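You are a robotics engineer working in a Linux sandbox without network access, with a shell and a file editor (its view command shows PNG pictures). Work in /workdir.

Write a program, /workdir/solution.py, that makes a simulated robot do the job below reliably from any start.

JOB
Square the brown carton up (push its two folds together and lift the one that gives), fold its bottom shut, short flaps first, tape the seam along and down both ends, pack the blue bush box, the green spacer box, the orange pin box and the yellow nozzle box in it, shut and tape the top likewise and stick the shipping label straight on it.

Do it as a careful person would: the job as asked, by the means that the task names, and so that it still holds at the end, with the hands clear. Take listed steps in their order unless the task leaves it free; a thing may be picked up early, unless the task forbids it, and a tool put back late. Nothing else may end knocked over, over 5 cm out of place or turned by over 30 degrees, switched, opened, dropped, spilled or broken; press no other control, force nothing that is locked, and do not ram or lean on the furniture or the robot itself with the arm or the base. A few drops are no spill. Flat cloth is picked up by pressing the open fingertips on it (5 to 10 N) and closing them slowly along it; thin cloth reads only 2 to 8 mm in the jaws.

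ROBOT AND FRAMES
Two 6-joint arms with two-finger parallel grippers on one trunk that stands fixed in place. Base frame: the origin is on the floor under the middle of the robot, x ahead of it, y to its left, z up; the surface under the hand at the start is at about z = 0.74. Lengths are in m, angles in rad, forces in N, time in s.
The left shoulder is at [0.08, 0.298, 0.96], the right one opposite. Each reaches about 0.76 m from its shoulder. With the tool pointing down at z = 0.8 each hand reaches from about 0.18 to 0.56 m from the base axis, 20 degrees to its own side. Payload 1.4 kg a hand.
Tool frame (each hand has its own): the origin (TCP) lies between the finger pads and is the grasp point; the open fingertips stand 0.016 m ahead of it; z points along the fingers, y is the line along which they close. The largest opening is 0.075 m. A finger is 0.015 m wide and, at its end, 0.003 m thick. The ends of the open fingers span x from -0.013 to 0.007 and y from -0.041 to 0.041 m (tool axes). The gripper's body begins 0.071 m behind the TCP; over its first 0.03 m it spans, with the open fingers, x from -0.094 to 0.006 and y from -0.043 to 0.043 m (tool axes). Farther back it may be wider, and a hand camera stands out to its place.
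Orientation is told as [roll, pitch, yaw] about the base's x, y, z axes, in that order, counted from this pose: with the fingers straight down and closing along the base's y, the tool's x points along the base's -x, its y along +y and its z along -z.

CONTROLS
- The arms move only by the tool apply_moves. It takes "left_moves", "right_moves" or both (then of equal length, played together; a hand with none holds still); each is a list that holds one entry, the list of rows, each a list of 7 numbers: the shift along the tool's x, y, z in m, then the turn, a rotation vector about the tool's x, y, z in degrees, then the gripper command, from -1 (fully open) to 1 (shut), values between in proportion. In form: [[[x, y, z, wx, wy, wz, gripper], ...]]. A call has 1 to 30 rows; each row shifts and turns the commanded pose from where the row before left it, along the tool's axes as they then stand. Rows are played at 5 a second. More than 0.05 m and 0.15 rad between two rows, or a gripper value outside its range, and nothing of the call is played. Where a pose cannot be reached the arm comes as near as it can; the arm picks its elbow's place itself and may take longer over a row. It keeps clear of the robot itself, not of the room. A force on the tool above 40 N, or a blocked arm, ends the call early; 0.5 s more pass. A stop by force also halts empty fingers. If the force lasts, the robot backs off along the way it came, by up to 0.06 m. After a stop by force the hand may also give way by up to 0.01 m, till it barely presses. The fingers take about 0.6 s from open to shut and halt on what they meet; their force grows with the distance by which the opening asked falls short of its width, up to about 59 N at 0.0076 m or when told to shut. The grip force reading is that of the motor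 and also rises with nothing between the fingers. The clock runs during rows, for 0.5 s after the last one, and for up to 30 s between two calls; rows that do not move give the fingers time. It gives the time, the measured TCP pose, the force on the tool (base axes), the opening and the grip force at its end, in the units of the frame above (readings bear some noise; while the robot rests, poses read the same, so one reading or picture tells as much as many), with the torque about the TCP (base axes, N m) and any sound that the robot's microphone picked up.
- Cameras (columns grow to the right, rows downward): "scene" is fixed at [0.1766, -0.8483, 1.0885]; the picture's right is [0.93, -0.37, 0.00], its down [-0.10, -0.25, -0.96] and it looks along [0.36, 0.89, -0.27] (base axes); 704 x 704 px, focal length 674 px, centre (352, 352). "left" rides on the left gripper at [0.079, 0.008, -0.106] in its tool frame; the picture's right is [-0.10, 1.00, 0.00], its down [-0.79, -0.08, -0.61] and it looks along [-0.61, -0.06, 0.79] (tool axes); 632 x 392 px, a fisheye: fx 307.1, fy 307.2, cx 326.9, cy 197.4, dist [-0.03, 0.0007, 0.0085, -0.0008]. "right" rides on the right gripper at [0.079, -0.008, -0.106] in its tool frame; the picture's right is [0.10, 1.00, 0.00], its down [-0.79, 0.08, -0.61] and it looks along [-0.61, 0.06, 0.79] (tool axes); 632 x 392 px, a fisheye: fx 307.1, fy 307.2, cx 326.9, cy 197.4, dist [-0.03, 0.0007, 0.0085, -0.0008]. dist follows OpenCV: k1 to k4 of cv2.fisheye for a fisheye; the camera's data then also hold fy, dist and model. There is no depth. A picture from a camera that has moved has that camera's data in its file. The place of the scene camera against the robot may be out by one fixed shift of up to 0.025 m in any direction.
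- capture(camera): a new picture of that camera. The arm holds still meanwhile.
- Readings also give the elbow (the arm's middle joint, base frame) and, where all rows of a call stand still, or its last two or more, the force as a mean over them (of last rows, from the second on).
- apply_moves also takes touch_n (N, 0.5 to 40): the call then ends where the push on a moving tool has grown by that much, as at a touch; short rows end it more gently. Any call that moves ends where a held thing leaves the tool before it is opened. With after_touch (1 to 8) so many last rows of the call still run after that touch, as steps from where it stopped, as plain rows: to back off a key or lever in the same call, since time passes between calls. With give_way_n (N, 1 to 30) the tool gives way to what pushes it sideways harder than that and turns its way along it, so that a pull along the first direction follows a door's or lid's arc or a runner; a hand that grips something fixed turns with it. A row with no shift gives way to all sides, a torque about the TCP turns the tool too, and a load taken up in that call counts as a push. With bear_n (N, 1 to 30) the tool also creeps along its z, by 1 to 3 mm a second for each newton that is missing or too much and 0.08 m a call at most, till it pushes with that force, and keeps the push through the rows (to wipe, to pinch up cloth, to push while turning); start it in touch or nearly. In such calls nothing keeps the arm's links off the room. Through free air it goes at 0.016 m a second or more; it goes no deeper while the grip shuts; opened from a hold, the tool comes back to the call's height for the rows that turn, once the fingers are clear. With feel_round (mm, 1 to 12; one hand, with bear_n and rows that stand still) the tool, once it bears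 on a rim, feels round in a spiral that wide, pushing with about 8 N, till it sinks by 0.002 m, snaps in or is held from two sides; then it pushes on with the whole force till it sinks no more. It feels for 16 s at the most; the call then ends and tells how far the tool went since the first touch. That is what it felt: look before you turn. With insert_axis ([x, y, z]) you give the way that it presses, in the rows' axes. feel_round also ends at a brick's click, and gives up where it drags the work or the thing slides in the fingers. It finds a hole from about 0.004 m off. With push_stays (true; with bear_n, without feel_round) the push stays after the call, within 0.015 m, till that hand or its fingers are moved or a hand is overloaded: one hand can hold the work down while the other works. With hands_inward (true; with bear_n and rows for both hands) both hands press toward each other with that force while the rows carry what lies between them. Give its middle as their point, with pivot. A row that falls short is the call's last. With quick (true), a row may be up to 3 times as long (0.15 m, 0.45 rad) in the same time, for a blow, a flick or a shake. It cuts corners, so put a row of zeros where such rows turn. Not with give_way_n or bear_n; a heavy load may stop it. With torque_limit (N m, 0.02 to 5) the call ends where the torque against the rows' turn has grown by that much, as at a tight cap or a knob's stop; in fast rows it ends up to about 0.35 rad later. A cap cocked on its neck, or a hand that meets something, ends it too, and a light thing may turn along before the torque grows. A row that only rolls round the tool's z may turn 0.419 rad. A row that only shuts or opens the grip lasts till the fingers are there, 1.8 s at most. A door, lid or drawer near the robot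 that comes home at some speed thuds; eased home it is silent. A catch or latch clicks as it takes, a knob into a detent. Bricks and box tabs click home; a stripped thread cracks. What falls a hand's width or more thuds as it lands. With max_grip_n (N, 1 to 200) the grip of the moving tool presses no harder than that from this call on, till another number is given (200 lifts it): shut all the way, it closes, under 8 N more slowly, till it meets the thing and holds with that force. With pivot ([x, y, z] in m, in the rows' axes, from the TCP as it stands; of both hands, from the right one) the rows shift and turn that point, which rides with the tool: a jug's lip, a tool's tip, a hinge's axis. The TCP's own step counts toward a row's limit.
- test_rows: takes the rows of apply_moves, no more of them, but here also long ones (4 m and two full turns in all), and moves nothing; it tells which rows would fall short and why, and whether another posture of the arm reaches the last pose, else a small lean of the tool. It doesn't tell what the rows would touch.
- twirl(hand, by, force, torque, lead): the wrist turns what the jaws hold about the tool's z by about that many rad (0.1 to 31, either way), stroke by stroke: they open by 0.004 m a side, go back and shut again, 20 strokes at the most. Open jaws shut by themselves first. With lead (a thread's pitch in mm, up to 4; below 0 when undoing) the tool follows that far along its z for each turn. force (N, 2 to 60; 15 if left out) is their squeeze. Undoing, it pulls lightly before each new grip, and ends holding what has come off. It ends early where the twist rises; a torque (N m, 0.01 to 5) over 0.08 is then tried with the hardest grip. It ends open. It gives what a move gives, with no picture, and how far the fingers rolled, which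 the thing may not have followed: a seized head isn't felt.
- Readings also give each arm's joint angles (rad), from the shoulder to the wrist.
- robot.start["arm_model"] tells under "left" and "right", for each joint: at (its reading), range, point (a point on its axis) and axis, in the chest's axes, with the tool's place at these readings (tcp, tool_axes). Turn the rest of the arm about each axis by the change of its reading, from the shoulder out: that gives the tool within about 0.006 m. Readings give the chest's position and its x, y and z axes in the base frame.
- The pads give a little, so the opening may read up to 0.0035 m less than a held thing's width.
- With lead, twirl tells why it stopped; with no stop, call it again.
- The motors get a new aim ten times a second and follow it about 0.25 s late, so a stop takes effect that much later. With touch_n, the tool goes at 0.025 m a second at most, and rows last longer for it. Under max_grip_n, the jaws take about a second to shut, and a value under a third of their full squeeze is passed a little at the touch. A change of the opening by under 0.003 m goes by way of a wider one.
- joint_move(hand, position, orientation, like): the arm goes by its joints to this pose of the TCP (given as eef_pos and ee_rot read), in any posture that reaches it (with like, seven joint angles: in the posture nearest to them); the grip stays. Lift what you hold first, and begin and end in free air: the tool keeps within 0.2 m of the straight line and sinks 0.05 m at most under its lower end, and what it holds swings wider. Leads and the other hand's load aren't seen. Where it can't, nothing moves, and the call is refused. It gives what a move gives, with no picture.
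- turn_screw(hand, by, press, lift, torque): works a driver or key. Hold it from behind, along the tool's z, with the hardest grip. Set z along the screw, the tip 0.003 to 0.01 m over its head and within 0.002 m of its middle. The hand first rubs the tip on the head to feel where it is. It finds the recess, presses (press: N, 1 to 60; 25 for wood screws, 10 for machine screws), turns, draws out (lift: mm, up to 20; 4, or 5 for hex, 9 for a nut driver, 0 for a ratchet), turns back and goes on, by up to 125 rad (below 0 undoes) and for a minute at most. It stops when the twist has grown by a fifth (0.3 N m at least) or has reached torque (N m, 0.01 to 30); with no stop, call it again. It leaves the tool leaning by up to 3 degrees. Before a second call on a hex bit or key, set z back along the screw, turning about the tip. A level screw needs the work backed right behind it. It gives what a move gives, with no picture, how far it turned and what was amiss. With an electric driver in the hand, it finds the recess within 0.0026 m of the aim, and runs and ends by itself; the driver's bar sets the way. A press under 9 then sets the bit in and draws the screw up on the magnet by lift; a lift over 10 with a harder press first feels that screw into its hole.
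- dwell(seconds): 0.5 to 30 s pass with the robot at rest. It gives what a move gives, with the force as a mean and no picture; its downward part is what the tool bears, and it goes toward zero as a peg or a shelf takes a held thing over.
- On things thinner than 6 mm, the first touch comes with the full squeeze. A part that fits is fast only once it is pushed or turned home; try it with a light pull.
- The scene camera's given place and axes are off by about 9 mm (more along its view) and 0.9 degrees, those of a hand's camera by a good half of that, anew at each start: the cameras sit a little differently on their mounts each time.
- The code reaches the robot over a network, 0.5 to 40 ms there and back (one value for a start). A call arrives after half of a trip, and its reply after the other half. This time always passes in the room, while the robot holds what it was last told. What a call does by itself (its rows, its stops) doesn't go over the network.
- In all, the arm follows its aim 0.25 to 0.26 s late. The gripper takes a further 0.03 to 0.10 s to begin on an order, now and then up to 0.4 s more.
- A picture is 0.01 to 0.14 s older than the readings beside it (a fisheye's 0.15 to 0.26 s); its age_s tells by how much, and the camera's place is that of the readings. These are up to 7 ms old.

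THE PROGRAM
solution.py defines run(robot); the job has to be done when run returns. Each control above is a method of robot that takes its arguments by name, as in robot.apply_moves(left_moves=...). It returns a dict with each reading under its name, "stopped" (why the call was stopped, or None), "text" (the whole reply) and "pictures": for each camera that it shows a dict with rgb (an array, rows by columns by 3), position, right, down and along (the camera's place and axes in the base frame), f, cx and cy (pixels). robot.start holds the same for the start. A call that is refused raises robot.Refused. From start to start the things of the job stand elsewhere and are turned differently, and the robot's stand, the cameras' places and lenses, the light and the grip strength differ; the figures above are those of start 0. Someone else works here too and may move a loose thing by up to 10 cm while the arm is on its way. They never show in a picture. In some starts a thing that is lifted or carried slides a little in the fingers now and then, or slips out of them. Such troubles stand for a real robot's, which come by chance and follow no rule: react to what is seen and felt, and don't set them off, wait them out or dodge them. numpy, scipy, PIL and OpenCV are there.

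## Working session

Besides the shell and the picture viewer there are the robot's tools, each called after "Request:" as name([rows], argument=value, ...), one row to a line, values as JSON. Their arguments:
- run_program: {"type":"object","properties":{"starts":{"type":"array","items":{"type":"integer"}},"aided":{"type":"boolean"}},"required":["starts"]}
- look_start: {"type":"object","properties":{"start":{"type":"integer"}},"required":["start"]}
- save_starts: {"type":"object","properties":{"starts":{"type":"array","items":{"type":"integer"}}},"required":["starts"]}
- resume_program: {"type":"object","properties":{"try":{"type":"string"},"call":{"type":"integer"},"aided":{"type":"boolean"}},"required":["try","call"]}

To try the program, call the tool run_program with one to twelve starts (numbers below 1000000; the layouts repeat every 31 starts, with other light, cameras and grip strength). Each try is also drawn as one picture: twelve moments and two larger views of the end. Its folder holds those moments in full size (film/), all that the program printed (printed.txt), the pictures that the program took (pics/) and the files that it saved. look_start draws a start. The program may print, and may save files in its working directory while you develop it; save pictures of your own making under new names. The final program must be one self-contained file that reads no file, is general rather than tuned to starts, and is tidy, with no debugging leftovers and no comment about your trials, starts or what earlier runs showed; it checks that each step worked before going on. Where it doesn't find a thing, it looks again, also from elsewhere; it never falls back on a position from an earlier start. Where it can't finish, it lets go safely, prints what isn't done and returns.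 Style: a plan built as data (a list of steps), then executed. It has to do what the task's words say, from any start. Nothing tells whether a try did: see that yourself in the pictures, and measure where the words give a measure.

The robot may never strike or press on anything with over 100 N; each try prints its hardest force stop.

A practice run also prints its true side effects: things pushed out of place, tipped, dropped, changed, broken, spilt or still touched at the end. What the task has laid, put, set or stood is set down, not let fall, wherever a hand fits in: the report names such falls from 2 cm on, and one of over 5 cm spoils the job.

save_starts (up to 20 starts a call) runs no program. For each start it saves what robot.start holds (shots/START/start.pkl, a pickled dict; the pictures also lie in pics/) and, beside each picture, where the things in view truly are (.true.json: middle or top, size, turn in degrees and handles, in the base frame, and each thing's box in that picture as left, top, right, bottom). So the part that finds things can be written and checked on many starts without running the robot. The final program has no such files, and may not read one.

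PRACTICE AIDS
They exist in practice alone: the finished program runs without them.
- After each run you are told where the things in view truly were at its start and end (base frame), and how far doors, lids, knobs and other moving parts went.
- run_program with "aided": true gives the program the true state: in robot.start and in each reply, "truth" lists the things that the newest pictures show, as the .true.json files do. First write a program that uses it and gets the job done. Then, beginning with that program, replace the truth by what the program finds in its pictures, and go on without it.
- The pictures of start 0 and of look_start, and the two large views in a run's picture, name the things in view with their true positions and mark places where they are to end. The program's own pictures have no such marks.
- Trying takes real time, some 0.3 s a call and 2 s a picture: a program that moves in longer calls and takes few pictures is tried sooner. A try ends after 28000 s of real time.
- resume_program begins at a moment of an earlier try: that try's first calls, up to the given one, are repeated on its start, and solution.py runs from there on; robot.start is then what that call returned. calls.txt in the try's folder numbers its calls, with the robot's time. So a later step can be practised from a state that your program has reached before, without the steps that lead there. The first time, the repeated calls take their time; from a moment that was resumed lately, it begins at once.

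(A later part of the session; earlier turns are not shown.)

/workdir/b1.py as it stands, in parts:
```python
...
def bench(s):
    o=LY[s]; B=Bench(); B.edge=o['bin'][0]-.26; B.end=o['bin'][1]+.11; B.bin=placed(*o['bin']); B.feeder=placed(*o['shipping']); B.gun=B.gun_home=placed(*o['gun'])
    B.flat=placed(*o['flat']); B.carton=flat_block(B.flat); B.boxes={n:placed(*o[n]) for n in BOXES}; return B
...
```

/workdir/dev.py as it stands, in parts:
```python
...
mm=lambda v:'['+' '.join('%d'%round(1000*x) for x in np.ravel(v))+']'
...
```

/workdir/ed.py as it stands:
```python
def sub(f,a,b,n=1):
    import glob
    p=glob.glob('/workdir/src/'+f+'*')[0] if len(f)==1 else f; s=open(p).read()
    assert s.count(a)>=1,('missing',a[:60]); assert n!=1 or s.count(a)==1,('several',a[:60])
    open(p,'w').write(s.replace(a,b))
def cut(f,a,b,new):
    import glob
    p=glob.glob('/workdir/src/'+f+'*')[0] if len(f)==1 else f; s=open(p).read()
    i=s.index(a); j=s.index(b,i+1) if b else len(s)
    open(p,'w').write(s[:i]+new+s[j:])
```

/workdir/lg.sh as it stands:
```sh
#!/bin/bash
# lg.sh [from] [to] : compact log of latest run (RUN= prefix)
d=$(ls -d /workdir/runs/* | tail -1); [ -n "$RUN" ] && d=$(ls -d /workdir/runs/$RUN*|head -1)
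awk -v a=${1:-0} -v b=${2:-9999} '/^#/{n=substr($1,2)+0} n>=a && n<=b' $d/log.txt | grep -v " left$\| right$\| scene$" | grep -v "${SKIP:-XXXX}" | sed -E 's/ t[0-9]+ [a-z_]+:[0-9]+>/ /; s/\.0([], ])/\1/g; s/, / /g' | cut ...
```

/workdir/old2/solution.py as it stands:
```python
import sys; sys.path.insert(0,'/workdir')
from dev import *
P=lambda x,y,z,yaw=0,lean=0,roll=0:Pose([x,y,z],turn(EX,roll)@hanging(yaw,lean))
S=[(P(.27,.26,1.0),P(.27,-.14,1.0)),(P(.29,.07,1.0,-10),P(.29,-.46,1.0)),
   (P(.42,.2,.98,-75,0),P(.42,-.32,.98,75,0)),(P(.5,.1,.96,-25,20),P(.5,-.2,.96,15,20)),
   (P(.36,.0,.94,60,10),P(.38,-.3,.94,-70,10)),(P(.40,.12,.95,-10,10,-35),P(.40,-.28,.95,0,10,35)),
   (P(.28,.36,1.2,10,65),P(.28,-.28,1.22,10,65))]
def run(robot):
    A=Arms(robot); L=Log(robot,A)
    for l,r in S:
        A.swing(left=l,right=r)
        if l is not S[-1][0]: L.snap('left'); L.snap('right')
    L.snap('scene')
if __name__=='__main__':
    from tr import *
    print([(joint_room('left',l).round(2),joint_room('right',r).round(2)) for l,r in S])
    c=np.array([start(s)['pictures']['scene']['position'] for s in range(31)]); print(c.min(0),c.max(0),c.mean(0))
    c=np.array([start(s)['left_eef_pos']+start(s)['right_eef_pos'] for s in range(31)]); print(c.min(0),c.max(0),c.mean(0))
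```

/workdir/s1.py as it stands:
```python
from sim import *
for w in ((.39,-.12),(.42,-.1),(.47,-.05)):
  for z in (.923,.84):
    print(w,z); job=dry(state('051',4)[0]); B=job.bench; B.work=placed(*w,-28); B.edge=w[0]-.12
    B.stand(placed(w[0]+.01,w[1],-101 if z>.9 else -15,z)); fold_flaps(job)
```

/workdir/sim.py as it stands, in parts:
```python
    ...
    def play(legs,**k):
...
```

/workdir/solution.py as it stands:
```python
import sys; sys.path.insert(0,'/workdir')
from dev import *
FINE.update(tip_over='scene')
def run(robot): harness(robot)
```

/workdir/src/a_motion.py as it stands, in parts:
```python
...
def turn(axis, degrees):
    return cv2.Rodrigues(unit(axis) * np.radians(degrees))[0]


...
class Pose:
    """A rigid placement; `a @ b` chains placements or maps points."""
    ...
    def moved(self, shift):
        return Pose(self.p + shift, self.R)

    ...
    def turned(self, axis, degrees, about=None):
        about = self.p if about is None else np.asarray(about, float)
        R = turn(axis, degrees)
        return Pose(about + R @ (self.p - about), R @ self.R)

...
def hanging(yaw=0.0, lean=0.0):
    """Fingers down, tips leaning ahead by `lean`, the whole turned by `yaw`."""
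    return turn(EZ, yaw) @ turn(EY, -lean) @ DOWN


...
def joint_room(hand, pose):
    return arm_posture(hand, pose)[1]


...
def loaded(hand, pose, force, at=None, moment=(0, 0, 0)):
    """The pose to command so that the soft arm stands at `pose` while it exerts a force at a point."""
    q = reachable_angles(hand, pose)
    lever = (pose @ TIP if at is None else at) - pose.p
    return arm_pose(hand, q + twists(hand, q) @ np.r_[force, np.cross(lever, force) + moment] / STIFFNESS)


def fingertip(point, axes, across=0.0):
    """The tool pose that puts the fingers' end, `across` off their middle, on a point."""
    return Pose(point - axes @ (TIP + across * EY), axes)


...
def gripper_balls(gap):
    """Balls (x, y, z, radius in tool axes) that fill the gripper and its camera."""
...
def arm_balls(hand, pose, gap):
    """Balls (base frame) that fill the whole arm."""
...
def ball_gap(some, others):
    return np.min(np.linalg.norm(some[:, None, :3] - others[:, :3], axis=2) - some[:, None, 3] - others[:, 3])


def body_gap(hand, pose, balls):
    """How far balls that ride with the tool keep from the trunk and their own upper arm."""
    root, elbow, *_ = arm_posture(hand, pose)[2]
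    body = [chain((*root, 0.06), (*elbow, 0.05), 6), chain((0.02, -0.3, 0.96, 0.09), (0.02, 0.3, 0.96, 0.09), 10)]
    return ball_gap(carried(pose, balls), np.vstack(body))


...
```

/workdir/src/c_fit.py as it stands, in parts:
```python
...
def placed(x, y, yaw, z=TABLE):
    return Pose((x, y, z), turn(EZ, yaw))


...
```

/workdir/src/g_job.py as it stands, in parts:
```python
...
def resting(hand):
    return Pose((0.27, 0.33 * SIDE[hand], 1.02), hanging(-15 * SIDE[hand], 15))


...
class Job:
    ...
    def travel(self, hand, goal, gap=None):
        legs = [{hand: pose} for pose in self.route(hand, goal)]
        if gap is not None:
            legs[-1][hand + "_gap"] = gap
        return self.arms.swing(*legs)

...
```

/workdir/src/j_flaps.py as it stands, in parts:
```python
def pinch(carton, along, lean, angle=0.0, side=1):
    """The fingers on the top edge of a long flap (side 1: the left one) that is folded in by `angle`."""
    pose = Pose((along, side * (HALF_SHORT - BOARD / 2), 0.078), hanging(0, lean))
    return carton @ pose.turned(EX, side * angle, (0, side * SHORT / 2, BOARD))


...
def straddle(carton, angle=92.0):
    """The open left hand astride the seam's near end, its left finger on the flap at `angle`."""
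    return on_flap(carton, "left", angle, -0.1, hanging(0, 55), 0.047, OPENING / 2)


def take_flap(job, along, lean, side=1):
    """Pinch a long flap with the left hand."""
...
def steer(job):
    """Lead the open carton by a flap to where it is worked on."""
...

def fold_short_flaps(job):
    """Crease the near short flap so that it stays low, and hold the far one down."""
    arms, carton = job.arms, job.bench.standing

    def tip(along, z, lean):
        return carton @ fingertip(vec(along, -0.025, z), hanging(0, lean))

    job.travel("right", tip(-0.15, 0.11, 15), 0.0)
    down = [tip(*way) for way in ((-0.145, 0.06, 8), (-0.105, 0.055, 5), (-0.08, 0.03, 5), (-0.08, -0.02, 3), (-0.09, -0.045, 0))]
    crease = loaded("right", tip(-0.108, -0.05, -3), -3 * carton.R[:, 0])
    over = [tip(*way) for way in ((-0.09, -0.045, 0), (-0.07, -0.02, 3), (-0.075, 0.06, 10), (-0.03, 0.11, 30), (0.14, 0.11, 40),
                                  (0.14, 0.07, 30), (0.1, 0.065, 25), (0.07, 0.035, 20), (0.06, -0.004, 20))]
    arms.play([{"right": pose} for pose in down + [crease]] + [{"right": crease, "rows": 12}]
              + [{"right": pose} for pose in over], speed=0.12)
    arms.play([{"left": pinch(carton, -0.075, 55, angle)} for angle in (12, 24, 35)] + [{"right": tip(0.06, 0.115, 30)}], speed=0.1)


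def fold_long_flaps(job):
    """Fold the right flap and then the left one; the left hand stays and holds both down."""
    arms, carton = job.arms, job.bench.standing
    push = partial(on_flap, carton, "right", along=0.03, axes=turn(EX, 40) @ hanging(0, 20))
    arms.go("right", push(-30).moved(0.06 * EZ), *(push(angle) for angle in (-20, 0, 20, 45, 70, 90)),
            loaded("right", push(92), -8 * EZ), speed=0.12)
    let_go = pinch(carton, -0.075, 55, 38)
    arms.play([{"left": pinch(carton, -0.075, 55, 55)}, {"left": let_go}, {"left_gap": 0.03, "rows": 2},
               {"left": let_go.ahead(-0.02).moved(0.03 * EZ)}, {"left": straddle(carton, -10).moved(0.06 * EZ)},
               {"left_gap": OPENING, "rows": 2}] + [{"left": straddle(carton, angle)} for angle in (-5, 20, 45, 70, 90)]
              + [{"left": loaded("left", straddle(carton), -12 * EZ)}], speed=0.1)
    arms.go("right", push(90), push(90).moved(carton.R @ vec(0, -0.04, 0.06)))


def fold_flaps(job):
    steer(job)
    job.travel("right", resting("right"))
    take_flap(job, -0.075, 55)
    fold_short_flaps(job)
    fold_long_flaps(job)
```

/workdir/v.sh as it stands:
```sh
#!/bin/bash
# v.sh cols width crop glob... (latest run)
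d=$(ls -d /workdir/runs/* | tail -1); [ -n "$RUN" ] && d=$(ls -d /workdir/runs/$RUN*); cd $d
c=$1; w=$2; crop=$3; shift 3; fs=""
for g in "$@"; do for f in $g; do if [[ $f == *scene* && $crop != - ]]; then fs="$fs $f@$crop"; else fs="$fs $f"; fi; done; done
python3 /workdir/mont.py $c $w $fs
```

```bash
cd /workdir && ls runs | tr '\n' ' '; for r in 030 033 035 036 037 038; do echo "=== $r"; cat runs/$r*/solution.py | cut -c1-260; done
```

```text
003_start0 004_start0 005_start0 006_start0 007_start0 008_start0 009_start0 010_start0 011_start0 012_start0 013_start0 014_start0 015_start0 016_start0 017_start0 018_start0 019_start0 020_start0 021_start0 022_start0 023_start0 024_start0 025_start0 026_start0 027_start0 028_start0 029_start0 030_start0 031_start0 032_start0 033_start0 034_start0 035_start0 036_start0 037_start0 038_start0 039_start0 040_start0 041_start0 042_start0 043_start17 043_start22 043_start24 043_start26 043_start3 043_start6 044_start0 044_start1 044_start2 045_start1 046_start1 047_start1 048_start1 049_start1 050_start1 051_start1 === 030
import sys; sys.path.insert(0,'/workdir')
from dev import *
C=Pose([.409,-.135,.923],turn(EZ,-8))
def pin(a,lean=60): return C@Pose([-.098,.087,.066],hanging(0,lean)).turned(EX,a,[0,.085,.0035])
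P=lambda u,z,l,y=-.02:C@fingertip(vec(u,y,z),hanging(0,l))
def run(robot):
    A=Arms(robot); L=Log(robot,A); a=lambda:ang(A,'right bottom flap')
    A.swing(left=pin(0).ahead(-.06),left_gap=.04,right=P(-.075,.13,20),right_gap=0)
    A.play([dict(left=pin(0)),dict(left_gap=0,rows=3)],speed=.1); L.carton()
    A.go('right',P(-.075,.04,5),P(-.08,-.02,3),P(-.09,-.045,0),speed=.1); L.show(str(a()),['right']); L.snap('scene')
    for F in (0,4,8,14):
        A.go('right',loaded('right',P(-.11,-.05,-3),C.R@vec(-F,0,0)),speed=.05); L.show(str(a()),['right'])
    L.snap('scene')
    A.go('right',P(-.09,-.045,0),P(-.07,-.02,3),P(-.075,.06,10)); L.carton('rest')
    L.snap('scene')
if __name__=='__main__':
    for l in (50,60,70,80): print(l,[joint_room('left',pin(a,l)).round(2) for a in (0,20,40,65)],[joint_room('left',pin(a,l).moved([0,0,-.085])).round(2) for a in (0,20,40,65)])
    print([joint_room('right',x) for x in (P(-.075,.13,20),P(-.075,.04,5),P(-.11,-.05,-3))])
=== 033
import sys; sys.path.insert(0,'/workdir')
from dev import *
def push(C,h,a,u=-0.02,r=.058):
    s=SIDE[h]; a=np.radians(a); return C@fingertip(vec(u,s*(.085-r*np.sin(a)+.006*np.cos(a)),.0035+r*np.cos(a)+.004*np.sin(a)),turn(EX,-s*50)@hanging(0,20))
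def strad(C,z,u=-.1,lean=55,y=0): return C@fingertip(vec(u,y,z),hanging(0,lean))
ROL=vec(.235,-.033,0)
def gun(p,heading,tilt,side=0):
    t=turn(EZ,heading)@EX; R=np.column_stack([-EZ,-t,np.cross(EZ,t)]); R=turn(t,side)@turn(np.cross(EZ,t),tilt)@R
    return Pose(vec(*p)-R@ROL,R)
gr=Pose([.035,0,-.008],hanging(0,30))
G=Pose([.385,-.489,.769],turn(EZ,10))
def run(robot):
    A=Arms(robot); L=Log(robot,A); A.gap['right']=0; A.gap['left']=0
    K=true_carton(A); print(K.p,K.yaw)
    A.play([{h:loaded(h,push(K,h,92),vec(0,0,-12)) for h in HANDS}],speed=.05); L.carton(); L.show()
    A.go('left',push(K,'left',60),push(K,'left',30),push(K,'left',30).moved([0,0,.06]))
    A.swing(left=strad(K,.11,y=.02),left_gap=.075)
    A.go('left',strad(K,.05,y=.015),strad(K,.002),loaded('left',strad(K,.003),vec(0,0,-14)),speed=.08); L.carton(); L.show()
    A.go('right',push(K,'right',80),push(K,'right',30).moved([0,-.03,.03])); L.carton()
    L.snap('scene');L.snap('left')
    A.swing(right=(G@gr).moved([0,0,.12]),right_gap=.06)
    A.play([dict(right=G@gr),dict(right_gap=0,rows=5),dict(right=(G@gr).moved([0,0,.2]))],speed=.12); L.show()
if __name__=='__main__':
    K=Pose([.403,-.134,.923],turn(EZ,-8))
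    for u,z in ((.14,-.05),(.14,0),(.12,.02),(.06,.02),(0,.02),(-.06,.02),(-.12,.02),(-.136,-.05)):
        print(u,z,[t for t in range(-60,91,5) if joint_room('right',K@gun([u,0,z],180,t,4)@gr)>0.02])
=== 035
import sys; sys.path.insert(0,'/workdir')
from g import *
def run(robot):
    A=Arms(robot); L=Log(robot,A); A.gap['right']=0
    K=Pose([.403,-.133,.923],turn(EZ,-8)); A.aim['right']=roll(K,.135,.0,8,(-5,0,0))
    A.go('right',roll(K,.137,.02,10),roll(K,.135,.04,12),speed=.04); gs(A,K); L.snap('scene')
    A.go('right',roll(K,.11,.04,15),speed=.04); gs(A,K); L.snap('scene')
    A.go('right',roll(K,.10,.018,15,(0,0,-6)),speed=.04); gs(A,K); 
    A.go('right',roll(K,.04,.018,15,(0,0,-6)),speed=.04); gs(A,K); L.carton(); L.snap('scene')
    A.go('right',roll(K,-.02,.018,10,(0,0,-6)),speed=.04); gs(A,K); L.carton(); L.snap('scene'); L.snap('right');L.snap('left')
=== 036
import sys; sys.path.insert(0,'/workdir')
from g import *
def rl(K,u,z,tilt,F=(0,0,0),hd=188):
    g=K@gun([u,-.004,z],hd,tilt); W=vec(0,0,5.)
    return loaded('right',g@gr,K.R@vec(*F)+W,g@ROL,np.cross(g@COM-g@ROL,W))
def run(robot):
    A=Arms(robot); L=Log(robot,A); A.gap['right']=0
    K=Pose([.403,-.133,.923],turn(EZ,-8)); A.aim['right']=roll(K,-.02,.018,10,(0,0,-6)); A.aim['left']=loaded('left',strad(Pose([.403,-.134,.923],K.R),.003),vec(0,0,-14))
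    hold=lambda z:K@fingertip(vec(0,.06,z),hanging(-60,50))
    A.go('left',strad(K,.003),strad(K,.05)); L.carton()
    A.go('left',strad(K,.05,y=.1),hold(.05).moved([0,.04,0]),hold(.003),loaded('left',hold(.003),vec(0,0,-12)),gap=0,speed=.12); L.carton()
    A.go('right',rl(K,-.07,.018,25,(-3,0,-6),184),rl(K,-.118,.018,40,(-3,0,-6)),speed=.05); gs(A,K); L.snap('scene')
    A.go('right',rl(K,-.125,.022,42,(-3,0,0)),rl(K,-.155,.02,42,(-3,0,0)),speed=.05); gs(A,K)
    A.go('right',rl(K,-.15,-.015,44),rl(K,-.135,-.015,44,(4,0,0)),speed=.05); gs(A,K); L.snap('scene')
    A.go('right',rl(K,-.135,-.065,44,(4,0,-3)),speed=.05); gs(A,K); L.snap('scene');L.carton()
    for t in (30,15,0):
        A.go('right',rl(K,-.135-(44-t)*.0003,-.07,t,(4,0,-3)),speed=.05); gs(A,K,str(t)); L.snap('scene')
    A.go('right',rl(K,-.19,-.07,0),speed=.05); gs(A,K); L.snap('scene');L.carton()
=== 037
import sys; sys.path.insert(0,'/workdir')
from g import *
def rl(K,u,z,tilt,F=(0,0,0),hd=188):
    g=K@gun([u,-.004,z],hd,tilt); W=vec(0,0,5.)
    return loaded('right',g@gr,K.R@vec(*F)+W,g@ROL,np.cross(g@COM-g@ROL,W))
def run(robot):
    A=Arms(robot); L=Log(robot,A); A.gap['right']=0
    K=Pose([.403,-.133,.923],turn(EZ,-8)); A.aim['right']=roll(K,-.02,.018,10,(0,0,-6)); A.aim['left']=loaded('left',strad(Pose([.403,-.134,.923],K.R),.003),vec(0,0,-14))
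    hold=lambda z:K@fingertip(vec(0,.06,z),hanging(-60,50))
    A.go('left',strad(K,.003),strad(K,.05)); gs(A,K)
    A.go('left',strad(K,.05,y=.1),hold(.05).moved([0,.04,0]),hold(.003),loaded('left',hold(.003),vec(0,0,-12)),gap=0,speed=.12); gs(A,K); L.snap('scene')
    a=A.aim['right']; b=rl(K,-.07,.018,25,(-3,0,-6),184)
    for i in range(1,8):
        A.go('right',a.toward(b,i/7),speed=.05); gs(A,K); L.snap('scene')
=== 038
import sys; sys.path.insert(0,'/workdir')
from g import *
def rl(K,u,z,tilt,F=(0,0,0),hd=184,side=0):
    g=K@gun([u,-.004,z],hd,tilt,side); W=vec(0,0,5.)
    return loaded('right',g@gr,K.R@vec(*F)+W,g@ROL,np.cross(g@COM-g@ROL,W))
def run(robot):
    A=Arms(robot); L=Log(robot,A); A.gap['right']=0
    K=Pose([.403,-.133,.923],turn(EZ,-8)); A.aim['right']=roll(K,-.02,.018,10,(0,0,-6)); A.aim['left']=loaded('left',strad(Pose([.403,-.134,.923],K.R),.003),vec(0,0,-14))
    hold=lambda z:K@fingertip(vec(0.03,.05,z),hanging(-60,40))
    A.go('left',strad(K,.003),strad(K,.05))
    A.go('left',strad(K,.05,y=.1),hold(.05).moved([0,.04,0]),hold(.03),hold(.003),loaded('left',hold(.003),vec(0,0,-10)),gap=0,speed=.12); gs(A,K)
    for u,F,s in ((-.02,6,0),(-.04,6,0),(-.05,14,0),(-.065,14,0),(-.065,6,-4),(-.08,6,-4),(-.08,6,4),(-.095,6,4)):
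        A.go('right',rl(K,u,.018,12,(-2,0,-F),side=s),speed=.05); gs(A,K,str((u,F,s))); L.snap('scene')
```

View /workdir/start0/pics/000_scene.png

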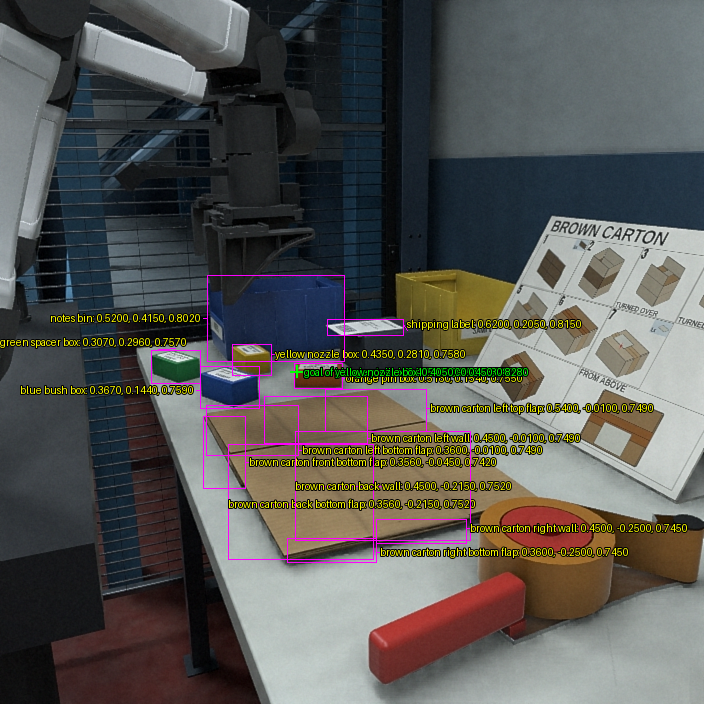

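```bash
cd /workdir && for r in 031 032 034 039 040 041; do echo "=== $r"; cat runs/$r*/solution.py | grep -v "^import\|^from" | cut -c1-240; done; cat runs/039*/printed.txt | cut -c1-200 | head -40
```

```text
=== 031
C=Pose([.404,-.129,.923],turn(EZ,-9))
def pin(a,lean=75): return C@Pose([-.098,.087,.066],hanging(0,lean)).turned(EX,a,[0,.085,.0035])
P=lambda u,z,l,y=-.03:C@fingertip(vec(u,y,z),hanging(0,l))
def push(a,u=0.03,r=.06):
    a=np.radians(a); return C@fingertip(vec(u,-.085+r*np.sin(a)-.006*np.cos(a),.0035+r*np.cos(a)+.004*np.sin(a)),turn(EX,25)@hanging(0,20))
def run(robot):
    A=Arms(robot); L=Log(robot,A); A.gap['right']=0
    A.play([dict(left_gap=.02,rows=2),dict(left=pin(0),right=P(.06,.07,20)),dict(left_gap=0,rows=3),dict(right=P(.06,-.006,20))],speed=.1); L.carton()
    for a in (20,35):
        A.go('left',pin(a-8),pin(a),speed=.1); L.carton(); L.show()
    L.snap('scene')
    A.play([dict(right=P(.06,.12,25)),dict(left=pin(50)),dict(left=pin(65),right=P(.03,.13,25,-.12))]); L.carton(); L.show()
    A.go('right',push(-20),push(0),push(20),push(45),push(70),push(90),speed=.1); L.carton(); L.show()
    L.snap('scene');L.snap('left')
if __name__=='__main__':
    print([joint_room('left',pin(a)).round(2) for a in (0,20,40,65,80,90)])
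    print([joint_room('right',x) for x in (P(.06,.07,20),P(.06,.12,25),P(.03,.13,25,-.12),push(-20),push(90))])
=== 032
C=Pose([.404,-.129,.923],turn(EZ,-9))
def pin(a,lean=75): return C@Pose([-.098,.087,.066],hanging(0,lean)).turned(EX,a,[0,.085,.0035])
def push(C,h,a,u=-0.02,r=.058):
    s=SIDE[h]; a=np.radians(a); return C@fingertip(vec(u,s*(.085-r*np.sin(a)+.006*np.cos(a)),.0035+r*np.cos(a)+.004*np.sin(a)),turn(EX,-s*50)@hanging(0,20))
def strad(C,z,u=-.1,lean=45): return C@fingertip(vec(u,0,z),hanging(0,lean))
def run(robot):
    A=Arms(robot); L=Log(robot,A); A.gap['right']=0; A.gap['left']=0
    A.go('left',pin(75),pin(85),speed=.1); L.carton()
    A.play([dict(left=pin(65)),dict(left=pin(48)),dict(left_gap=.03,rows=2),dict(left=pin(48).ahead(-.06))],speed=.1); L.carton()
    K=true_carton(A); print(K.p,K.yaw)
    A.go('left',pin(0,60).ahead(-.06).moved([0,.06,.03]),gap=0)
    A.swing(left=push(K,'left',-20),right=push(K,'right',-20).moved([0,0,.06]))
    A.play([dict(left=push(K,'left',a),right=push(K,'right',b)) for a,b in ((10,-20),(40,0),(55,20),(65,45),(78,70),(92,92))],speed=.1); L.carton(); L.show()
    L.snap('scene')
    A.play([{h:push(K,h,a) for h in HANDS} for a in (60,30,0)]); L.carton()
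    K=true_carton(A); print(K.p,K.yaw)
    A.play([dict(left=push(K,'left',0).moved([0,0,.06]),right=push(K,'right',0).moved([0,-.05,.06]))])
    A.swing(left=strad(K,.09),left_gap=.075,right=Pose([.40,-.46,.9],hanging(10,30)),right_gap=.06)
    A.go('left',strad(K,.002),speed=.08); L.carton(); L.show()
    A.go('left',loaded('left',strad(K,.005),vec(0,0,-10)),speed=.08); L.carton(); L.show()
    K=true_carton(A); print(K.p,K.yaw)
    L.snap('scene');L.snap('left');L.snap('right')
if __name__=='__main__':
    print([[joint_room(h,push(C,h,a)).round(2) for a in (-20,40,90)] for h in HANDS])
    print([joint_room('left',strad(C,z)).round(2) for z in (0.09,0,-.086)])
=== 034
def run(robot):
    A=Arms(robot); L=Log(robot,A); A.gap['right']=0
    A.aim['right']=(Pose([.385,-.489,.769],turn(EZ,10))@gr).moved([0,0,.2])
    K=true_carton(A)
    A.swing(right=roll(K,.15,.08,40,y=-.2)); A.swing(right=roll(K,.18,.03,15)); gs(A,K)
    A.go('right',roll(K,.165,-.05,8),speed=.08); gs(A,K); L.snap('scene')
    A.go('right',roll(K,.133,-.05,5),roll(K,.135,-.05,5,(-5,0,0)),speed=.04); gs(A,K); L.carton(); L.snap('scene'); L.snap('right')
    A.go('right',roll(K,.135,.0,8,(-5,0,0)),speed=.04); gs(A,K); L.snap('scene')
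    A.go('right',roll(K,.131,.014,12,(-4,0,-4)),roll(K,.12,.018,15,(0,0,-6)),roll(K,.05,.018,20,(0,0,-6)),speed=.04); gs(A,K); L.carton(); L.snap('scene'); L.snap('right')
=== 039
def rl(K,u,z,tilt,F=(0,0,0),hd=180,side=0,y=0):
    g=K@gun([u,y,z],hd,tilt,side); W=vec(0,0,5.)
    return loaded('right',g@gr,K.R@vec(*F)+W,g@ROL,np.cross(g@COM-g@ROL,W))
def run(robot):
    A=Arms(robot); L=Log(robot,A); A.gap['right']=0
    K=Pose([.403,-.133,.923],turn(EZ,-8)); A.aim['right']=roll(K,.18,.03,15)
    A.go('right',rl(K,.17,.05,15),rl(K,.11,.05,15),rl(K,.11,.022,15,side=4),speed=.08)
    for u,s,y in ((.11,4,0),(.085,4,0),(.085,0,0),(.06,0,0),(.06,4,0),(.035,4,0),(.035,0,0),(.01,0,0),(-.02,0,.01),(-.05,0,.01)):
        A.go('right',rl(K,u,.02,15,(-2,0,-4),side=s,y=y),speed=.04); gs(A,K,str((u,s,y))); L.snap('scene')
    A.go('right',rl(K,-.05,.06,15),speed=.04); gs(A,K); L.snap('scene')
    A.go('right',rl(K,-.05,.10,25),speed=.04); gs(A,K); L.snap('scene')
=== 040
def rl(K,u,z,tilt,F=(0,0,0),hd=180,side=0,y=0):
    g=K@gun([u,y,z],hd,tilt,side); W=vec(0,0,5.)
    return loaded('right',g@gr,K.R@vec(*F)+W,g@ROL,np.cross(g@COM-g@ROL,W))
def run(robot):
    A=Arms(robot); L=Log(robot,A); A.gap['right']=0
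    K=Pose([.403,-.134,.923],turn(EZ,-8)); A.aim['right']=roll(K,.18,.03,15)
    A.go('right',rl(K,.17,.05,15),rl(K,.11,.05,15),rl(K,.11,.022,15,side=2,y=-.008),speed=.08)
    for u,s,y,hd in ((.11,2,0,180),(.09,2,0,180),(.07,7,0,180),(.05,11,0,180),(.03,4,0,180),(.01,-4,0,180),(-.01,2,0,188),(-.03,2,-.008,180),(-.05,2,-.014,180),(-.07,2,0,180)):
        A.go('right',rl(K,u,.02,12,(-2,0,-4),side=s,y=y-.014,hd=hd),speed=.04); gs(A,K); L.snap('scene')
    A.go('right',rl(K,-.07,.06,12),speed=.04); gs(A,K); L.snap('scene')
    A.go('right',rl(K,-.07,.10,12),speed=.04); gs(A,K); L.snap('scene')
=== 041
def pinch(p,pitch,yaw=0,s=1): return Pose(p,hanging(yaw,90-pitch)@turn(EZ,90*s))
def lab(A,t=''): print(t,[(x['centre'],x['size'],x['yaw'],x['tilt'],x['foot_top_z']) for x in A.last['truth'] if 'shipping' in x['name']],A.force('left'),A.width('left'),A.pose('left').p)
def run(robot):
    A=Arms(robot); L=Log(robot,A)
    A.swing(left=pinch([.50,.205,.90],30),left_gap=.03,right=Pose([.33,-.35,.95],hanging(0,0)))
    L.snap('left')
    A.go('left',pinch([.52,.205,.818],15)); L.snap('left')
    A.go('left',pinch([.563,.205,.817],15),speed=.05); lab(A); L.snap('left')
    A.play([dict(left_gap=0,rows=4)]); lab(A); L.snap('left')
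    A.go('left',pinch([.54,.205,.825],15),speed=.05); lab(A); L.snap('left')
    A.go('left',pinch([.50,.205,.86],15),speed=.05); lab(A); L.snap('left')
    A.go('left',pinch([.42,.205,.90],15),speed=.08); lab(A); L.snap('left');L.snap('scene')
    A.go('left',pinch([.40,-.1,.90],30,-40),speed=.15); lab(A); L.snap('left');L.snap('scene')
    A.go('left',pinch([.40,-.1,.84],30,-40),speed=.05); lab(A); L.snap('scene')
    A.go('left',pinch([.37,-.075,.78],30,-40),speed=.05); lab(A); L.snap('scene')
if __name__=='__main__':
    for s in (1,-1): P=pinch([.5,.205,.9],30,0,s); print(P.R,arm_posture('left',P)[:2])
   NOTE heard: rip
(0.11, 4, 0) roller [0.105 0.01  0.021] [2. 1. 5.] T89 c[0.12  0.017 0.167] side -1.4 tilt 14.9 
(0.085, 4, 0) roller [0.081 0.013 0.021] [ 3. -1.  5.] T89 c[0.095 0.018 0.167] side -0.8 tilt 14.9 
(0.085, 0, 0) roller [0.077 0.011 0.021] [2. 1. 3.] T93 c[0.093 0.009 0.167] side 2.2 tilt 14.5 
(0.06, 0, 0) roller [0.053 0.011 0.021] [ 3. -1.  4.] T93 c[0.068 0.009 0.167] side 2.8 tilt 14.4 
(0.06, 4, 0) roller [0.052 0.012 0.021] [-1. -1.  3.] T89 c[0.068 0.019 0.167] side -0.2 tilt 14.8 
(0.035, 4, 0) roller [0.026 0.013 0.021] [ 3. -0.  4.] T89 c[0.043 0.019 0.167] side -0.9 tilt 14.3 
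(0.035, 0, 0) roller [0.025 0.011 0.021] [-3.  1.  2.] T92 c[0.041 0.011 0.167] side 2.7 tilt 13.6 
   NOTE heard: snap
(0.01, 0, 0) roller [0.001 0.011 0.021] [ 2. -0.  5.] T93 c[0.018 0.009 0.167] side 2.1 tilt 13.7 
(-0.02, 0, 0.01) roller [-0.026  0.022  0.021] [ 3. -1.  5.] T93 c[-0.011  0.02   0.167] side 2.2 tilt 15.0 
(-0.05, 0, 0.01) roller [-0.057  0.022  0.021] [ 3. -1.  4.] T93 c[-0.042  0.02   0.167] side 2.8 tilt 14.4 
 roller [-0.051  0.001  0.054] [-3.  2. -7.] T90 c[-0.039  0.007  0.199] side -0.3 tilt 14.2 
 roller [-0.051  0.003  0.094] [ 0.  0. -5.] T90 c[-0.064  0.007  0.239] side -0.3 tilt 23.8 
```

```bash
cd /workdir && ls runs/039*/ runs/039*/pics runs/035*/pics; cat mont.py
```

```text
runs/035_start0/pics:
147_scene.json
147_scene.png
149_scene.json
149_scene.png
151_scene.json
151_scene.png
154_scene.json
154_scene.png
156_scene.json
156_scene.png
157_right.json
157_right.png
158_left.json
158_left.png

runs/039_start0/:
00_scene.pkl
00_scene.png
01_scene.pkl
01_scene.png
02_scene.pkl
02_scene.png
03_scene.pkl
03_scene.png
04_scene.pkl
04_scene.png
05_scene.pkl
05_scene.png
06_scene.pkl
06_scene.png
07_scene.pkl
07_scene.png
08_scene.pkl
08_scene.png
09_scene.pkl
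09_scene.png
10_scene.pkl
10_scene.png
11_scene.pkl
11_scene.png
calls.txt
film
film.png
hist.pk
pics
printed.txt
solution.py

runs/039_start0/pics:
142_scene.json
142_scene.png
144_scene.json
144_scene.png
146_scene.json
146_scene.png
148_scene.json
148_scene.png
150_scene.json
150_scene.png
152_scene.json
152_scene.png
154_scene.json
154_scene.png
156_scene.json
156_scene.png
158_scene.json
158_scene.png
160_scene.json
160_scene.png
162_scene.json
162_scene.png
164_scene.json
164_scene.png
import sys,cv2,numpy as np,glob
# usage: mont.py cols width files...
cols=int(sys.argv[1]); w=int(sys.argv[2]); fs=sys.argv[3:]
ims=[]
for f in fs:
    crop=None
    if '@' in f: f,c=f.split('@'); crop=list(map(int,c.split(',')))
    im=cv2.imread(f)
    if crop: im=im[crop[1]:crop[3],crop[0]:crop[2]]
    im=cv2.resize(im,(w,int(im.shape[0]*w/im.shape[1])),interpolation=cv2.INTER_AREA if w<im.shape[1] else cv2.INTER_CUBIC)
    im=(255*(im/255.)**0.75).astype(np.uint8)
    cv2.putText(im,f.split('/')[-1][:-4],(3,14),0,0.5,(0,255,255),1); ims.append(im)
rows=[]
for i in range(0,len(ims),cols):
    r=ims[i:i+cols]; h=max(x.shape[0] for x in r)
    r=[np.pad(x,((0,h-x.shape[0]),(0,0),(0,0))) for x in r]+[np.zeros((h,w,3),np.uint8)]*(cols-len(r))
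    rows.append(np.hstack(r))
cv2.imwrite('/workdir/m.png',np.vstack(rows))
```

```bash
cd /workdir && cat > s2.py <<'E'
from sim import *
ways=((-0.15,0.11,15),(-0.145, 0.06, 8), (-0.105, 0.055, 5), (-0.08, 0.03, 5), (-0.08, -0.02, 3), (-0.108, -0.05, -3),(-0.075, 0.06, 10), (-0.03, 0.11, 30), (0.14, 0.11, 40),(0.1, 0.065, 25), (0.06, -0.004, 20))
for z in (.923,.84):
  C=placed(.39,-.12,-28,z)
  for al,le,an in ((-.075,55,0),(-.075,55,-15),(-.098,75,0),(-.098,75,-15),(-.098,65,-15),(-.098,85,0)):
    L=C@Pose((al,HALF_SHORT-BOARD/2,.07),hanging(0,le)).turned(EX,an,(0,SHORT/2,BOARD)); LB=arm_balls('left',L,.003)
    for y,ro in ((-.025,0),(-.035,5)):
        P=[C@fingertip(vec(u,y,zz),turn(EX,ro)@hanging(0,l)) for u,zz,l in ways]
        print(z,al,le,an,y,ro,'room %.2f body %d'%(joint_room('left',L),1000*body_gap('left',L,gripper_balls(0.))),mm([ball_gap(LB,arm_balls('right',p,0.)) for p in P]),'%.2f'%min(joint_room('right',p) for p in P))
E
python3 s2.py
```

```text
0.923 -0.075 55 0 -0.025 0 room 1.04 body 110 [-17 -20 23 33 29 30 26 27 79 67 72] -0.04
0.923 -0.075 55 0 -0.035 5 room 1.04 body 110 [5 0 41 48 43 44 42 43 90 82 87] 0.06
0.923 -0.075 55 -15 -0.025 0 room 0.93 body 116 [29 27 50 54 52 50 63 70 116 106 98] -0.04
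0.923 -0.075 55 -15 -0.035 5 room 0.93 body 116 [56 53 73 77 74 73 80 87 128 121 114] 0.06
0.923 -0.098 75 0 -0.025 0 room 0.60 body 99 [33 22 40 56 52 54 54 56 123 104 88] -0.04
0.923 -0.098 75 0 -0.035 5 room 0.60 body 99 [49 40 53 73 72 75 66 71 130 115 104] 0.06
0.923 -0.098 75 -15 -0.025 0 room 0.52 body 100 [71 57 71 83 76 71 83 94 147 133 106] -0.04
0.923 -0.098 75 -15 -0.035 5 room 0.52 body 100 [88 74 86 98 93 92 97 109 157 145 123] 0.06
0.923 -0.098 65 -15 -0.025 0 room 0.68 body 94 [50 49 67 81 76 71 77 86 139 125 106] -0.04
0.923 -0.098 65 -15 -0.035 5 room 0.68 body 94 [73 71 83 95 93 92 92 100 150 139 123] 0.06
0.923 -0.098 85 0 -0.025 0 room 0.45 body 81 [36 24 48 52 50 53 56 55 132 116 89] -0.04
0.923 -0.098 85 0 -0.035 5 room 0.45 body 81 [51 41 61 73 72 74 75 70 142 127 105] 0.06
0.84 -0.075 55 0 -0.025 0 room 0.82 body 115 [-17 -20 23 33 29 30 26 27 79 67 72] 0.30
0.84 -0.075 55 0 -0.035 5 room 0.82 body 115 [5 0 41 48 43 44 42 43 90 82 87] 0.40
0.84 -0.075 55 -15 -0.025 0 room 0.72 body 122 [29 27 50 54 52 50 63 70 116 106 98] 0.30
0.84 -0.075 55 -15 -0.035 5 room 0.72 body 122 [56 53 73 77 74 73 80 87 128 121 114] 0.40
0.84 -0.098 75 0 -0.025 0 room 0.43 body 74 [33 22 40 56 52 54 54 56 123 104 88] 0.30
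0.84 -0.098 75 0 -0.035 5 room 0.43 body 74 [49 40 53 73 72 75 66 71 130 115 104] 0.40
0.84 -0.098 75 -15 -0.025 0 room 0.36 body 90 [71 57 71 83 76 71 83 94 147 133 106] 0.30
0.84 -0.098 75 -15 -0.035 5 room 0.36 body 90 [88 74 86 98 93 92 97 109 157 145 123] 0.40
0.84 -0.098 65 -15 -0.025 0 room 0.48 body 111 [50 49 67 81 76 71 77 86 139 125 106] 0.30
0.84 -0.098 65 -15 -0.035 5 room 0.48 body 111 [73 71 83 95 93 92 92 100 150 139 123] 0.40
0.84 -0.098 85 0 -0.025 0 room 0.19 body 60 [36 24 48 52 50 53 56 55 132 116 89] 0.30
0.84 -0.098 85 0 -0.035 5 room 0.19 body 60 [51 41 61 73 72 74 75 70 142 127 105] 0.40
```

```bash
cd /workdir && python3 - <<'E'
from ed import *
cut('j','def fold_short_flaps',None,'''def fold_short_flaps(job):
    """Crease the near short flap so that it stays low, hold the far one down and trap both under the left flap."""
    arms, carton = job.arms, job.bench.standing

    def tip(along, z, lean, y=-0.028):
        return carton @ fingertip(vec(along, y, z), turn(EX, 3) @ hanging(0, lean))

    arms.go("left", pinch(carton, *HOLD, -10))
    job.travel("right", tip(-0.15, 0.11, 20), 0.0)
    down = [tip(*way) for way in ((-0.145, 0.06, 8), (-0.105, 0.055, 5), (-0.08, 0.03, 5), (-0.08, -0.02, 3), (-0.09, -0.045, 0))]
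    crease = loaded("right", tip(-0.108, -0.05, -3), -3 * carton.R[:, 0])
    over = [tip(*way) for way in ((-0.09, -0.045, 0), (-0.07, -0.02, 3), (-0.075, 0.06, 10), (-0.03, 0.11, 30), (0.14, 0.11, 40),
                                  (0.14, 0.07, 30), (0.1, 0.065, 25), (0.07, 0.035, 20), (0.06, -0.004, 15))]
    arms.play([{"right": pose} for pose in down + [crease]] + [{"right": crease, "rows": 12}]
              + [{"right": pose} for pose in over], speed=0.12)
    arms.play([{"left": pinch(carton, *HOLD, angle)} for angle in (0, 12, 24)]
              + [{"right": tip(0.07, 0.06, 10, -0.045)}, {"right": tip(0.07, 0.115, 20, -0.06)}], speed=0.1)


def fold_long_flaps(job):
    """Fold the right flap and then the left one; the left hand stays and holds both down."""
    arms, carton = job.arms, job.bench.standing
    push = partial(on_flap, carton, "right", along=0.03, axes=turn(EX, 45) @ hanging(0, 15))
    arms.go("right", push(-30).moved(0.06 * EZ), *(push(angle) for angle in (-20, 0, 20, 45, 70, 90)),
            loaded("right", push(92), -8 * EZ), speed=0.12)
    let_go = pinch(carton, *HOLD, 10)
    arms.play([{"left": let_go}, {"left_gap": 0.03, "rows": 2}, {"left": let_go.moved(0.04 * EZ)},
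               {"left": straddle(carton, -10).moved(0.06 * EZ), "left_gap": OPENING, "rows": 4}]
              + [{"left": straddle(carton, angle)} for angle in (-5, 20, 45, 70, 90)]
              + [{"left": loaded("left", straddle(carton), -12 * EZ)}], speed=0.1)
    arms.go("right", push(90), push(90).moved(carton.R @ vec(0, -0.04, 0.06)))


def fold_flaps(job):
    steer(job)
    job.travel("right", resting("right"))
    take_flap(job, *HOLD)
    fold_short_flaps(job)
    fold_long_flaps(job)
''')
sub('j','def pinch(','HOLD = (-0.07, 62)\n\n\ndef pinch(')
sub('j','-0.1, hanging(0, 55), 0.047','-0.09, hanging(0, np.interp(carton.p[2], (0.84, 0.92), (35, 55))), 0.047')
E
python3 s1.py
```

```text
(0.39, -0.12) 0.923
(0.39, -0.12) 0.84
   fold_long_flaps 89 l.stand[6, 9]
(0.42, -0.1) 0.923
(0.42, -0.1) 0.84
(0.47, -0.05) 0.923
   fold_short_flaps 76 r.reach[-4, 12, 0]
   fold_short_flaps 78 r.reach[-6, 3, 0]
(0.47, -0.05) 0.84
```

```bash
cd /workdir && echo "import sys; sys.path.insert(0,'/workdir')
from dev import *
FINE.update(fold_short_flaps='scene',fold_long_flaps='scene')
run=harness" > solution.py; cat h.py
```

```text
import sys; sys.path.insert(0,'/workdir')
from dev import *
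def run(robot): harness(robot)
```

Request:
resume_program(try="051_start1", call=107, aided=true)

```text
start 1: the program ran to its end; ended at 245 s after 87 calls; force stops 1, the hardest at 42 N; side effects: pk carton back bottom is still touched; picture: runs/052_start1/film.png
truly, at the start (base frame, m): brown carton middle [0.4, -0.095, 0.742], turned -90.0 degrees; blue bush box middle [0.31, 0.274, 0.759], turned 6.0 degrees; brown carton inside top [0.355, -0.095, 0.828], turned -90.0 degrees; green spacer box middle [0.295, 0.195, 0.757], turned -87.0 degrees; orange pin box middle [0.35, 0.132, 0.755], turned 84.0 degrees; yellow nozzle box middle [0.468, 0.174, 0.758], turned -122.0 degrees; shipping label middle [0.57, 0.155, 0.815], turned -90.0 degrees; brown carton left bottom flap middle [0.31, -0.06, 0.749], turned to 0.0 degrees (shut 90.0, open 0.0); brown carton front bottom flap middle [0.306, -0.095, 0.742], turned to 0.0 degrees (shut 90.0, open 0.0); brown carton left wall middle [0.4, -0.06, 0.749], turned to 2.0 degrees (shut 90.0, open 0.0); brown carton back bottom flap middle [0.306, -0.265, 0.752], turned to 0.0 degrees (shut 90.0, open 0.0); brown carton back wall middle [0.4, -0.265, 0.752], turned to 178.0 degrees (shut 90.0, open 0.0); brown carton left top flap middle [0.49, -0.06, 0.749], turned to 0.0 degrees (shut 90.0, open 0.0); brown carton front top flap middle [0.494, -0.095, 0.742], turned to 0.0 degrees (shut 90.0, open 0.0); brown carton right bottom flap middle [0.31, -0.3, 0.745], turned to -0.0 degrees (shut 90.0, open 0.0); notes bin middle [0.47, 0.365, 0.802], turned -90.0 degrees
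truly, at the end (base frame, m): brown carton middle [0.501, -0.125, 0.876], turned 26.0 degrees; blue bush box middle [0.31, 0.273, 0.759], turned 12.0 degrees; brown carton inside top [0.462, -0.047, 0.921], turned 26.0 degrees; green spacer box middle [0.263, 0.431, 0.757], turned -90.0 degrees; orange pin box middle [0.35, 0.132, 0.755], turned 84.0 degrees; shipping label middle [0.57, 0.155, 0.815], turned -90.0 degrees; brown carton left wall middle [0.358, -0.098, 0.876], turned to 86.2 degrees (shut 90.0, open 0.0); brown carton left bottom flap middle [0.357, -0.099, 0.966], turned to -1.3 degrees (shut 90.0, open 0.0); brown carton front bottom flap middle [0.5, -0.124, 0.97], turned to 1.2 degrees (shut 90.0, open 0.0); brown carton left top flap middle [0.358, -0.098, 0.787], turned to -0.2 degrees (shut 90.0, open 0.0); brown carton back wall middle [0.434, 0.035, 0.876], turned to 93.8 degrees (shut 90.0, open 0.0); brown carton back bottom flap middle [0.435, 0.034, 0.97], turned to 1.7 degrees (shut 90.0, open 0.0); brown carton back top flap middle [0.434, 0.035, 0.783], turned to -0.2 degrees (shut 90.0, open 0.0); brown carton front top flap middle [0.5, -0.124, 0.783], turned to 1.1 degrees (shut 90.0, open 0.0); brown carton right bottom flap middle [0.578, 0.009, 0.966], turned to -1.3 degrees (shut 90.0, open 0.0); brown carton right wall middle [0.577, 0.009, 0.876], turned to 86.2 degrees (shut 90.0, open 0.0)
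truly, parts that move: brown carton left bottom flap turns from 90 (shut) to 0 (open) degrees: 0 at the start, -5.2 to 3.6 on the way, -1.3 at the end; brown carton front bottom flap turns from 90 (shut) to 0 (open) degrees: 0 at the start, -4.4 to 4.2 on the way, 1.2 at the end; brown carton left wall turns from 90 (shut) to 0 (open) degrees: 2 at the start, 2 to 135 on the way, 86.2 at the end; brown carton back bottom flap turns from 90 (shut) to 0 (open) degrees: 0 at the start, -7.7 to 6 on the way, 1.7 at the end; brown carton back wall turns from 90 (shut) to 0 (open) degrees: 178 at the start, 45 to 178 on the way, 93.8 at the end; brown carton left top flap turns from 90 (shut) to 0 (open) degrees: 0 at the start, -0.2 to 0 on the way, -0.2 at the end; brown carton front top flap turns from 90 (shut) to 0 (open) degrees: 0 at the start, -0.8 to 11.4 on the way, 1.1 at the end; brown carton right bottom flap turns from 90 (shut) to 0 (open) degrees: -0 at the start, -1.4 to 0.1 on the way, -1.3 at the end
from 051_start1/state_04_107_172.7.pk 0.0007
ok 4 steer #128 t199 c[346 -189 876] t90 in[388 -113 921] y-29.0 rw=86
  NOTE #142 t216 fold_flaps:100>fold_short_flaps:76 stopped in row 2 (right hand): the force on the tool passed its limit at 42 N (the readings are from after the stop); the commande
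ok 5 fold_flaps #194 t245 c[501 -125 876] t90 in[462 -47 921] y26.0 rw=86
```

```bash
cd /workdir && ./lg.sh 108 150; ./v.sh 3 420 0,0,520,520 'o1[2-4]*scene.png'; ls runs/052*/o*scene* | tr '\n' ' ' | cut -c1-600
```

```text
#108 travel:75 |r [271 -331 1023] F[-2 -1 0] w49.8 c[317 -96 876] t90 in[402 -113 921] y-101 rw=90
#109 travel:75 |l [326 -56 1052] F[1 -1 2] w45.3 c[317 -96 876] t90 in[402 -113 921] y-101 rw=90
   fit card [401 -114] [-101 -1 -0 0 1 -0 -0 1 -1 1] a0.89 n437
#113 take_flap:32 |l [323 -58 1004] F[2 0 2] w2.6 c[317 -96 876] t90 rw=88
#114 t187 steer:56 |l [314 -181 1050] F[0 4 -2] w45 c[358 -183 876] t90 rw=86
   fit card [403 -107] [-29 4 1 -0 -0 -1 -0 -2 -0 0] a0.90 n461
#118 travel:75 |r [271 -331 1023] F[0 0 0] w49.8 c[358 -183 876] t90 rw=86
#119 travel:75 |l [413 -15 1051] F[-5 4 -4] w45 c[358 -183 876] t90 rw=86
   fit card [404 -108] [-29 3 1 -2 -1 3 -0 -0 0 1] a0.86 n579
#123 take_flap:32 |l [410 -19 1000] F[-2 1 0] w2.7 c[356 -181 876] t90 in[399 -106 921] y-30 bbf=3 rw=87
#124 t198 steer:56 |l [396 -30 1051] F[-1 2 0] w44.6 c[346 -189 876] t90 in[388 -113 921] y-29 rw=86
   fit card [390 -113] [-29 3 2 -3 -0 4 -0 -1 0 0] a0.89 n562
#128 t199  c[346 -189 876] t90 in[388 -113 921] y-29 rw=86
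== 5 fold the bottom shut
#129 travel:75 |r [271 -331 1023] F[0 -1 0] w49.8 c[346 -189 876] t90 in[388 -113 921] y-29 rw=86
#130 travel:75 |l [370 -4 1050] F[3 -3 1] w44.6 c[346 -189 876] t90 in[388 -113 921] y-29 rw=86
   fit card [392 -114] [-30 3 1 -1 -1 1 -0 -2 -0 0] a0.90 n495
#134 take_flap:32 |l [373 -6 1001] F[0 0 0] w2.7 c[342 -183 876] t90 bbf=2 rw=86
#135 fold_short_flaps:70 |l [380 8 1001] F[1 -1 4] w2.7 c[344 -179 882] t92 bbf=-6 rw=86
#137 travel:75 |r [244 -60 1050] F[0 0 1] w0 c[344 -179 882] t92 bbf=-6 rw=86
#138 fold_short_flaps:76 |r [250 -64 1001] F[2 1 2] w0 c[347 -181 880] t91 bbf=-7 rw=87
#140 fold_short_flaps:76 |r [283 -81 998] F[-1 1 4] w0 c[391 -200 877] t90 bbf=-8 btf=3 lbf=4 rw=103
#142 fold_short_flaps:76 |r [276 -78 998] F[-3 -1 7] w0 c[388 -195 876] t90 bbf=-8 btf=3 lbf=4 rw=100stopped in row 2 (right hand): the force on the tool passed its limit
#144 fold_short_flaps:78 |l [377 -4 1005] F[0 3 0] w2.9 c[384 -198 878] t89 bbf=-3 ftf=3 lbf=2 rw=96
#146 fold_short_flaps:78 |l [373 -24 1013] F[3 4 7] w2.9 c[375 -201 884] t86 ftf=5 lbf=2 rw=87
#148 fold_short_flaps:78 |l [368 -49 1018] F[4 5 11] w2.9 c[360 -208 889] t84 bbf=6 ftf=11 lbf=3 rw=78
#150 fold_short_flaps:78 |r [399 -180 1001] F[-12 5 -3] w0 c[548 -184 886] t68 in[562 -122 959] y-24 bbf=-2 fbf=-4 lbf=-3 rw=135
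runs/052_start1/o112_scene.png runs/052_start1/o117_scene.png runs/052_start1/o122_scene.png runs/052_start1/o127_scene.png runs/052_start1/o133_scene.png runs/052_start1/o136_scene.png runs/052_start1/o139_scene.png runs/052_start1/o141_scene.png runs/052_start1/o143_scene.png runs/052_start1/o145_scene.png runs/052_start1/o147_scene.png runs/052_start1/o149_scene.png runs/052_start1/o151_scene.png runs/052_start1/o153_scene.png runs/052_start1/o155_scene.png runs/052_start1/o157_scene.png runs/052_start1/o159_scene.png runs/052_start1/o161_scene.png runs/052_start1/o163_scene.png runs/052_st
```

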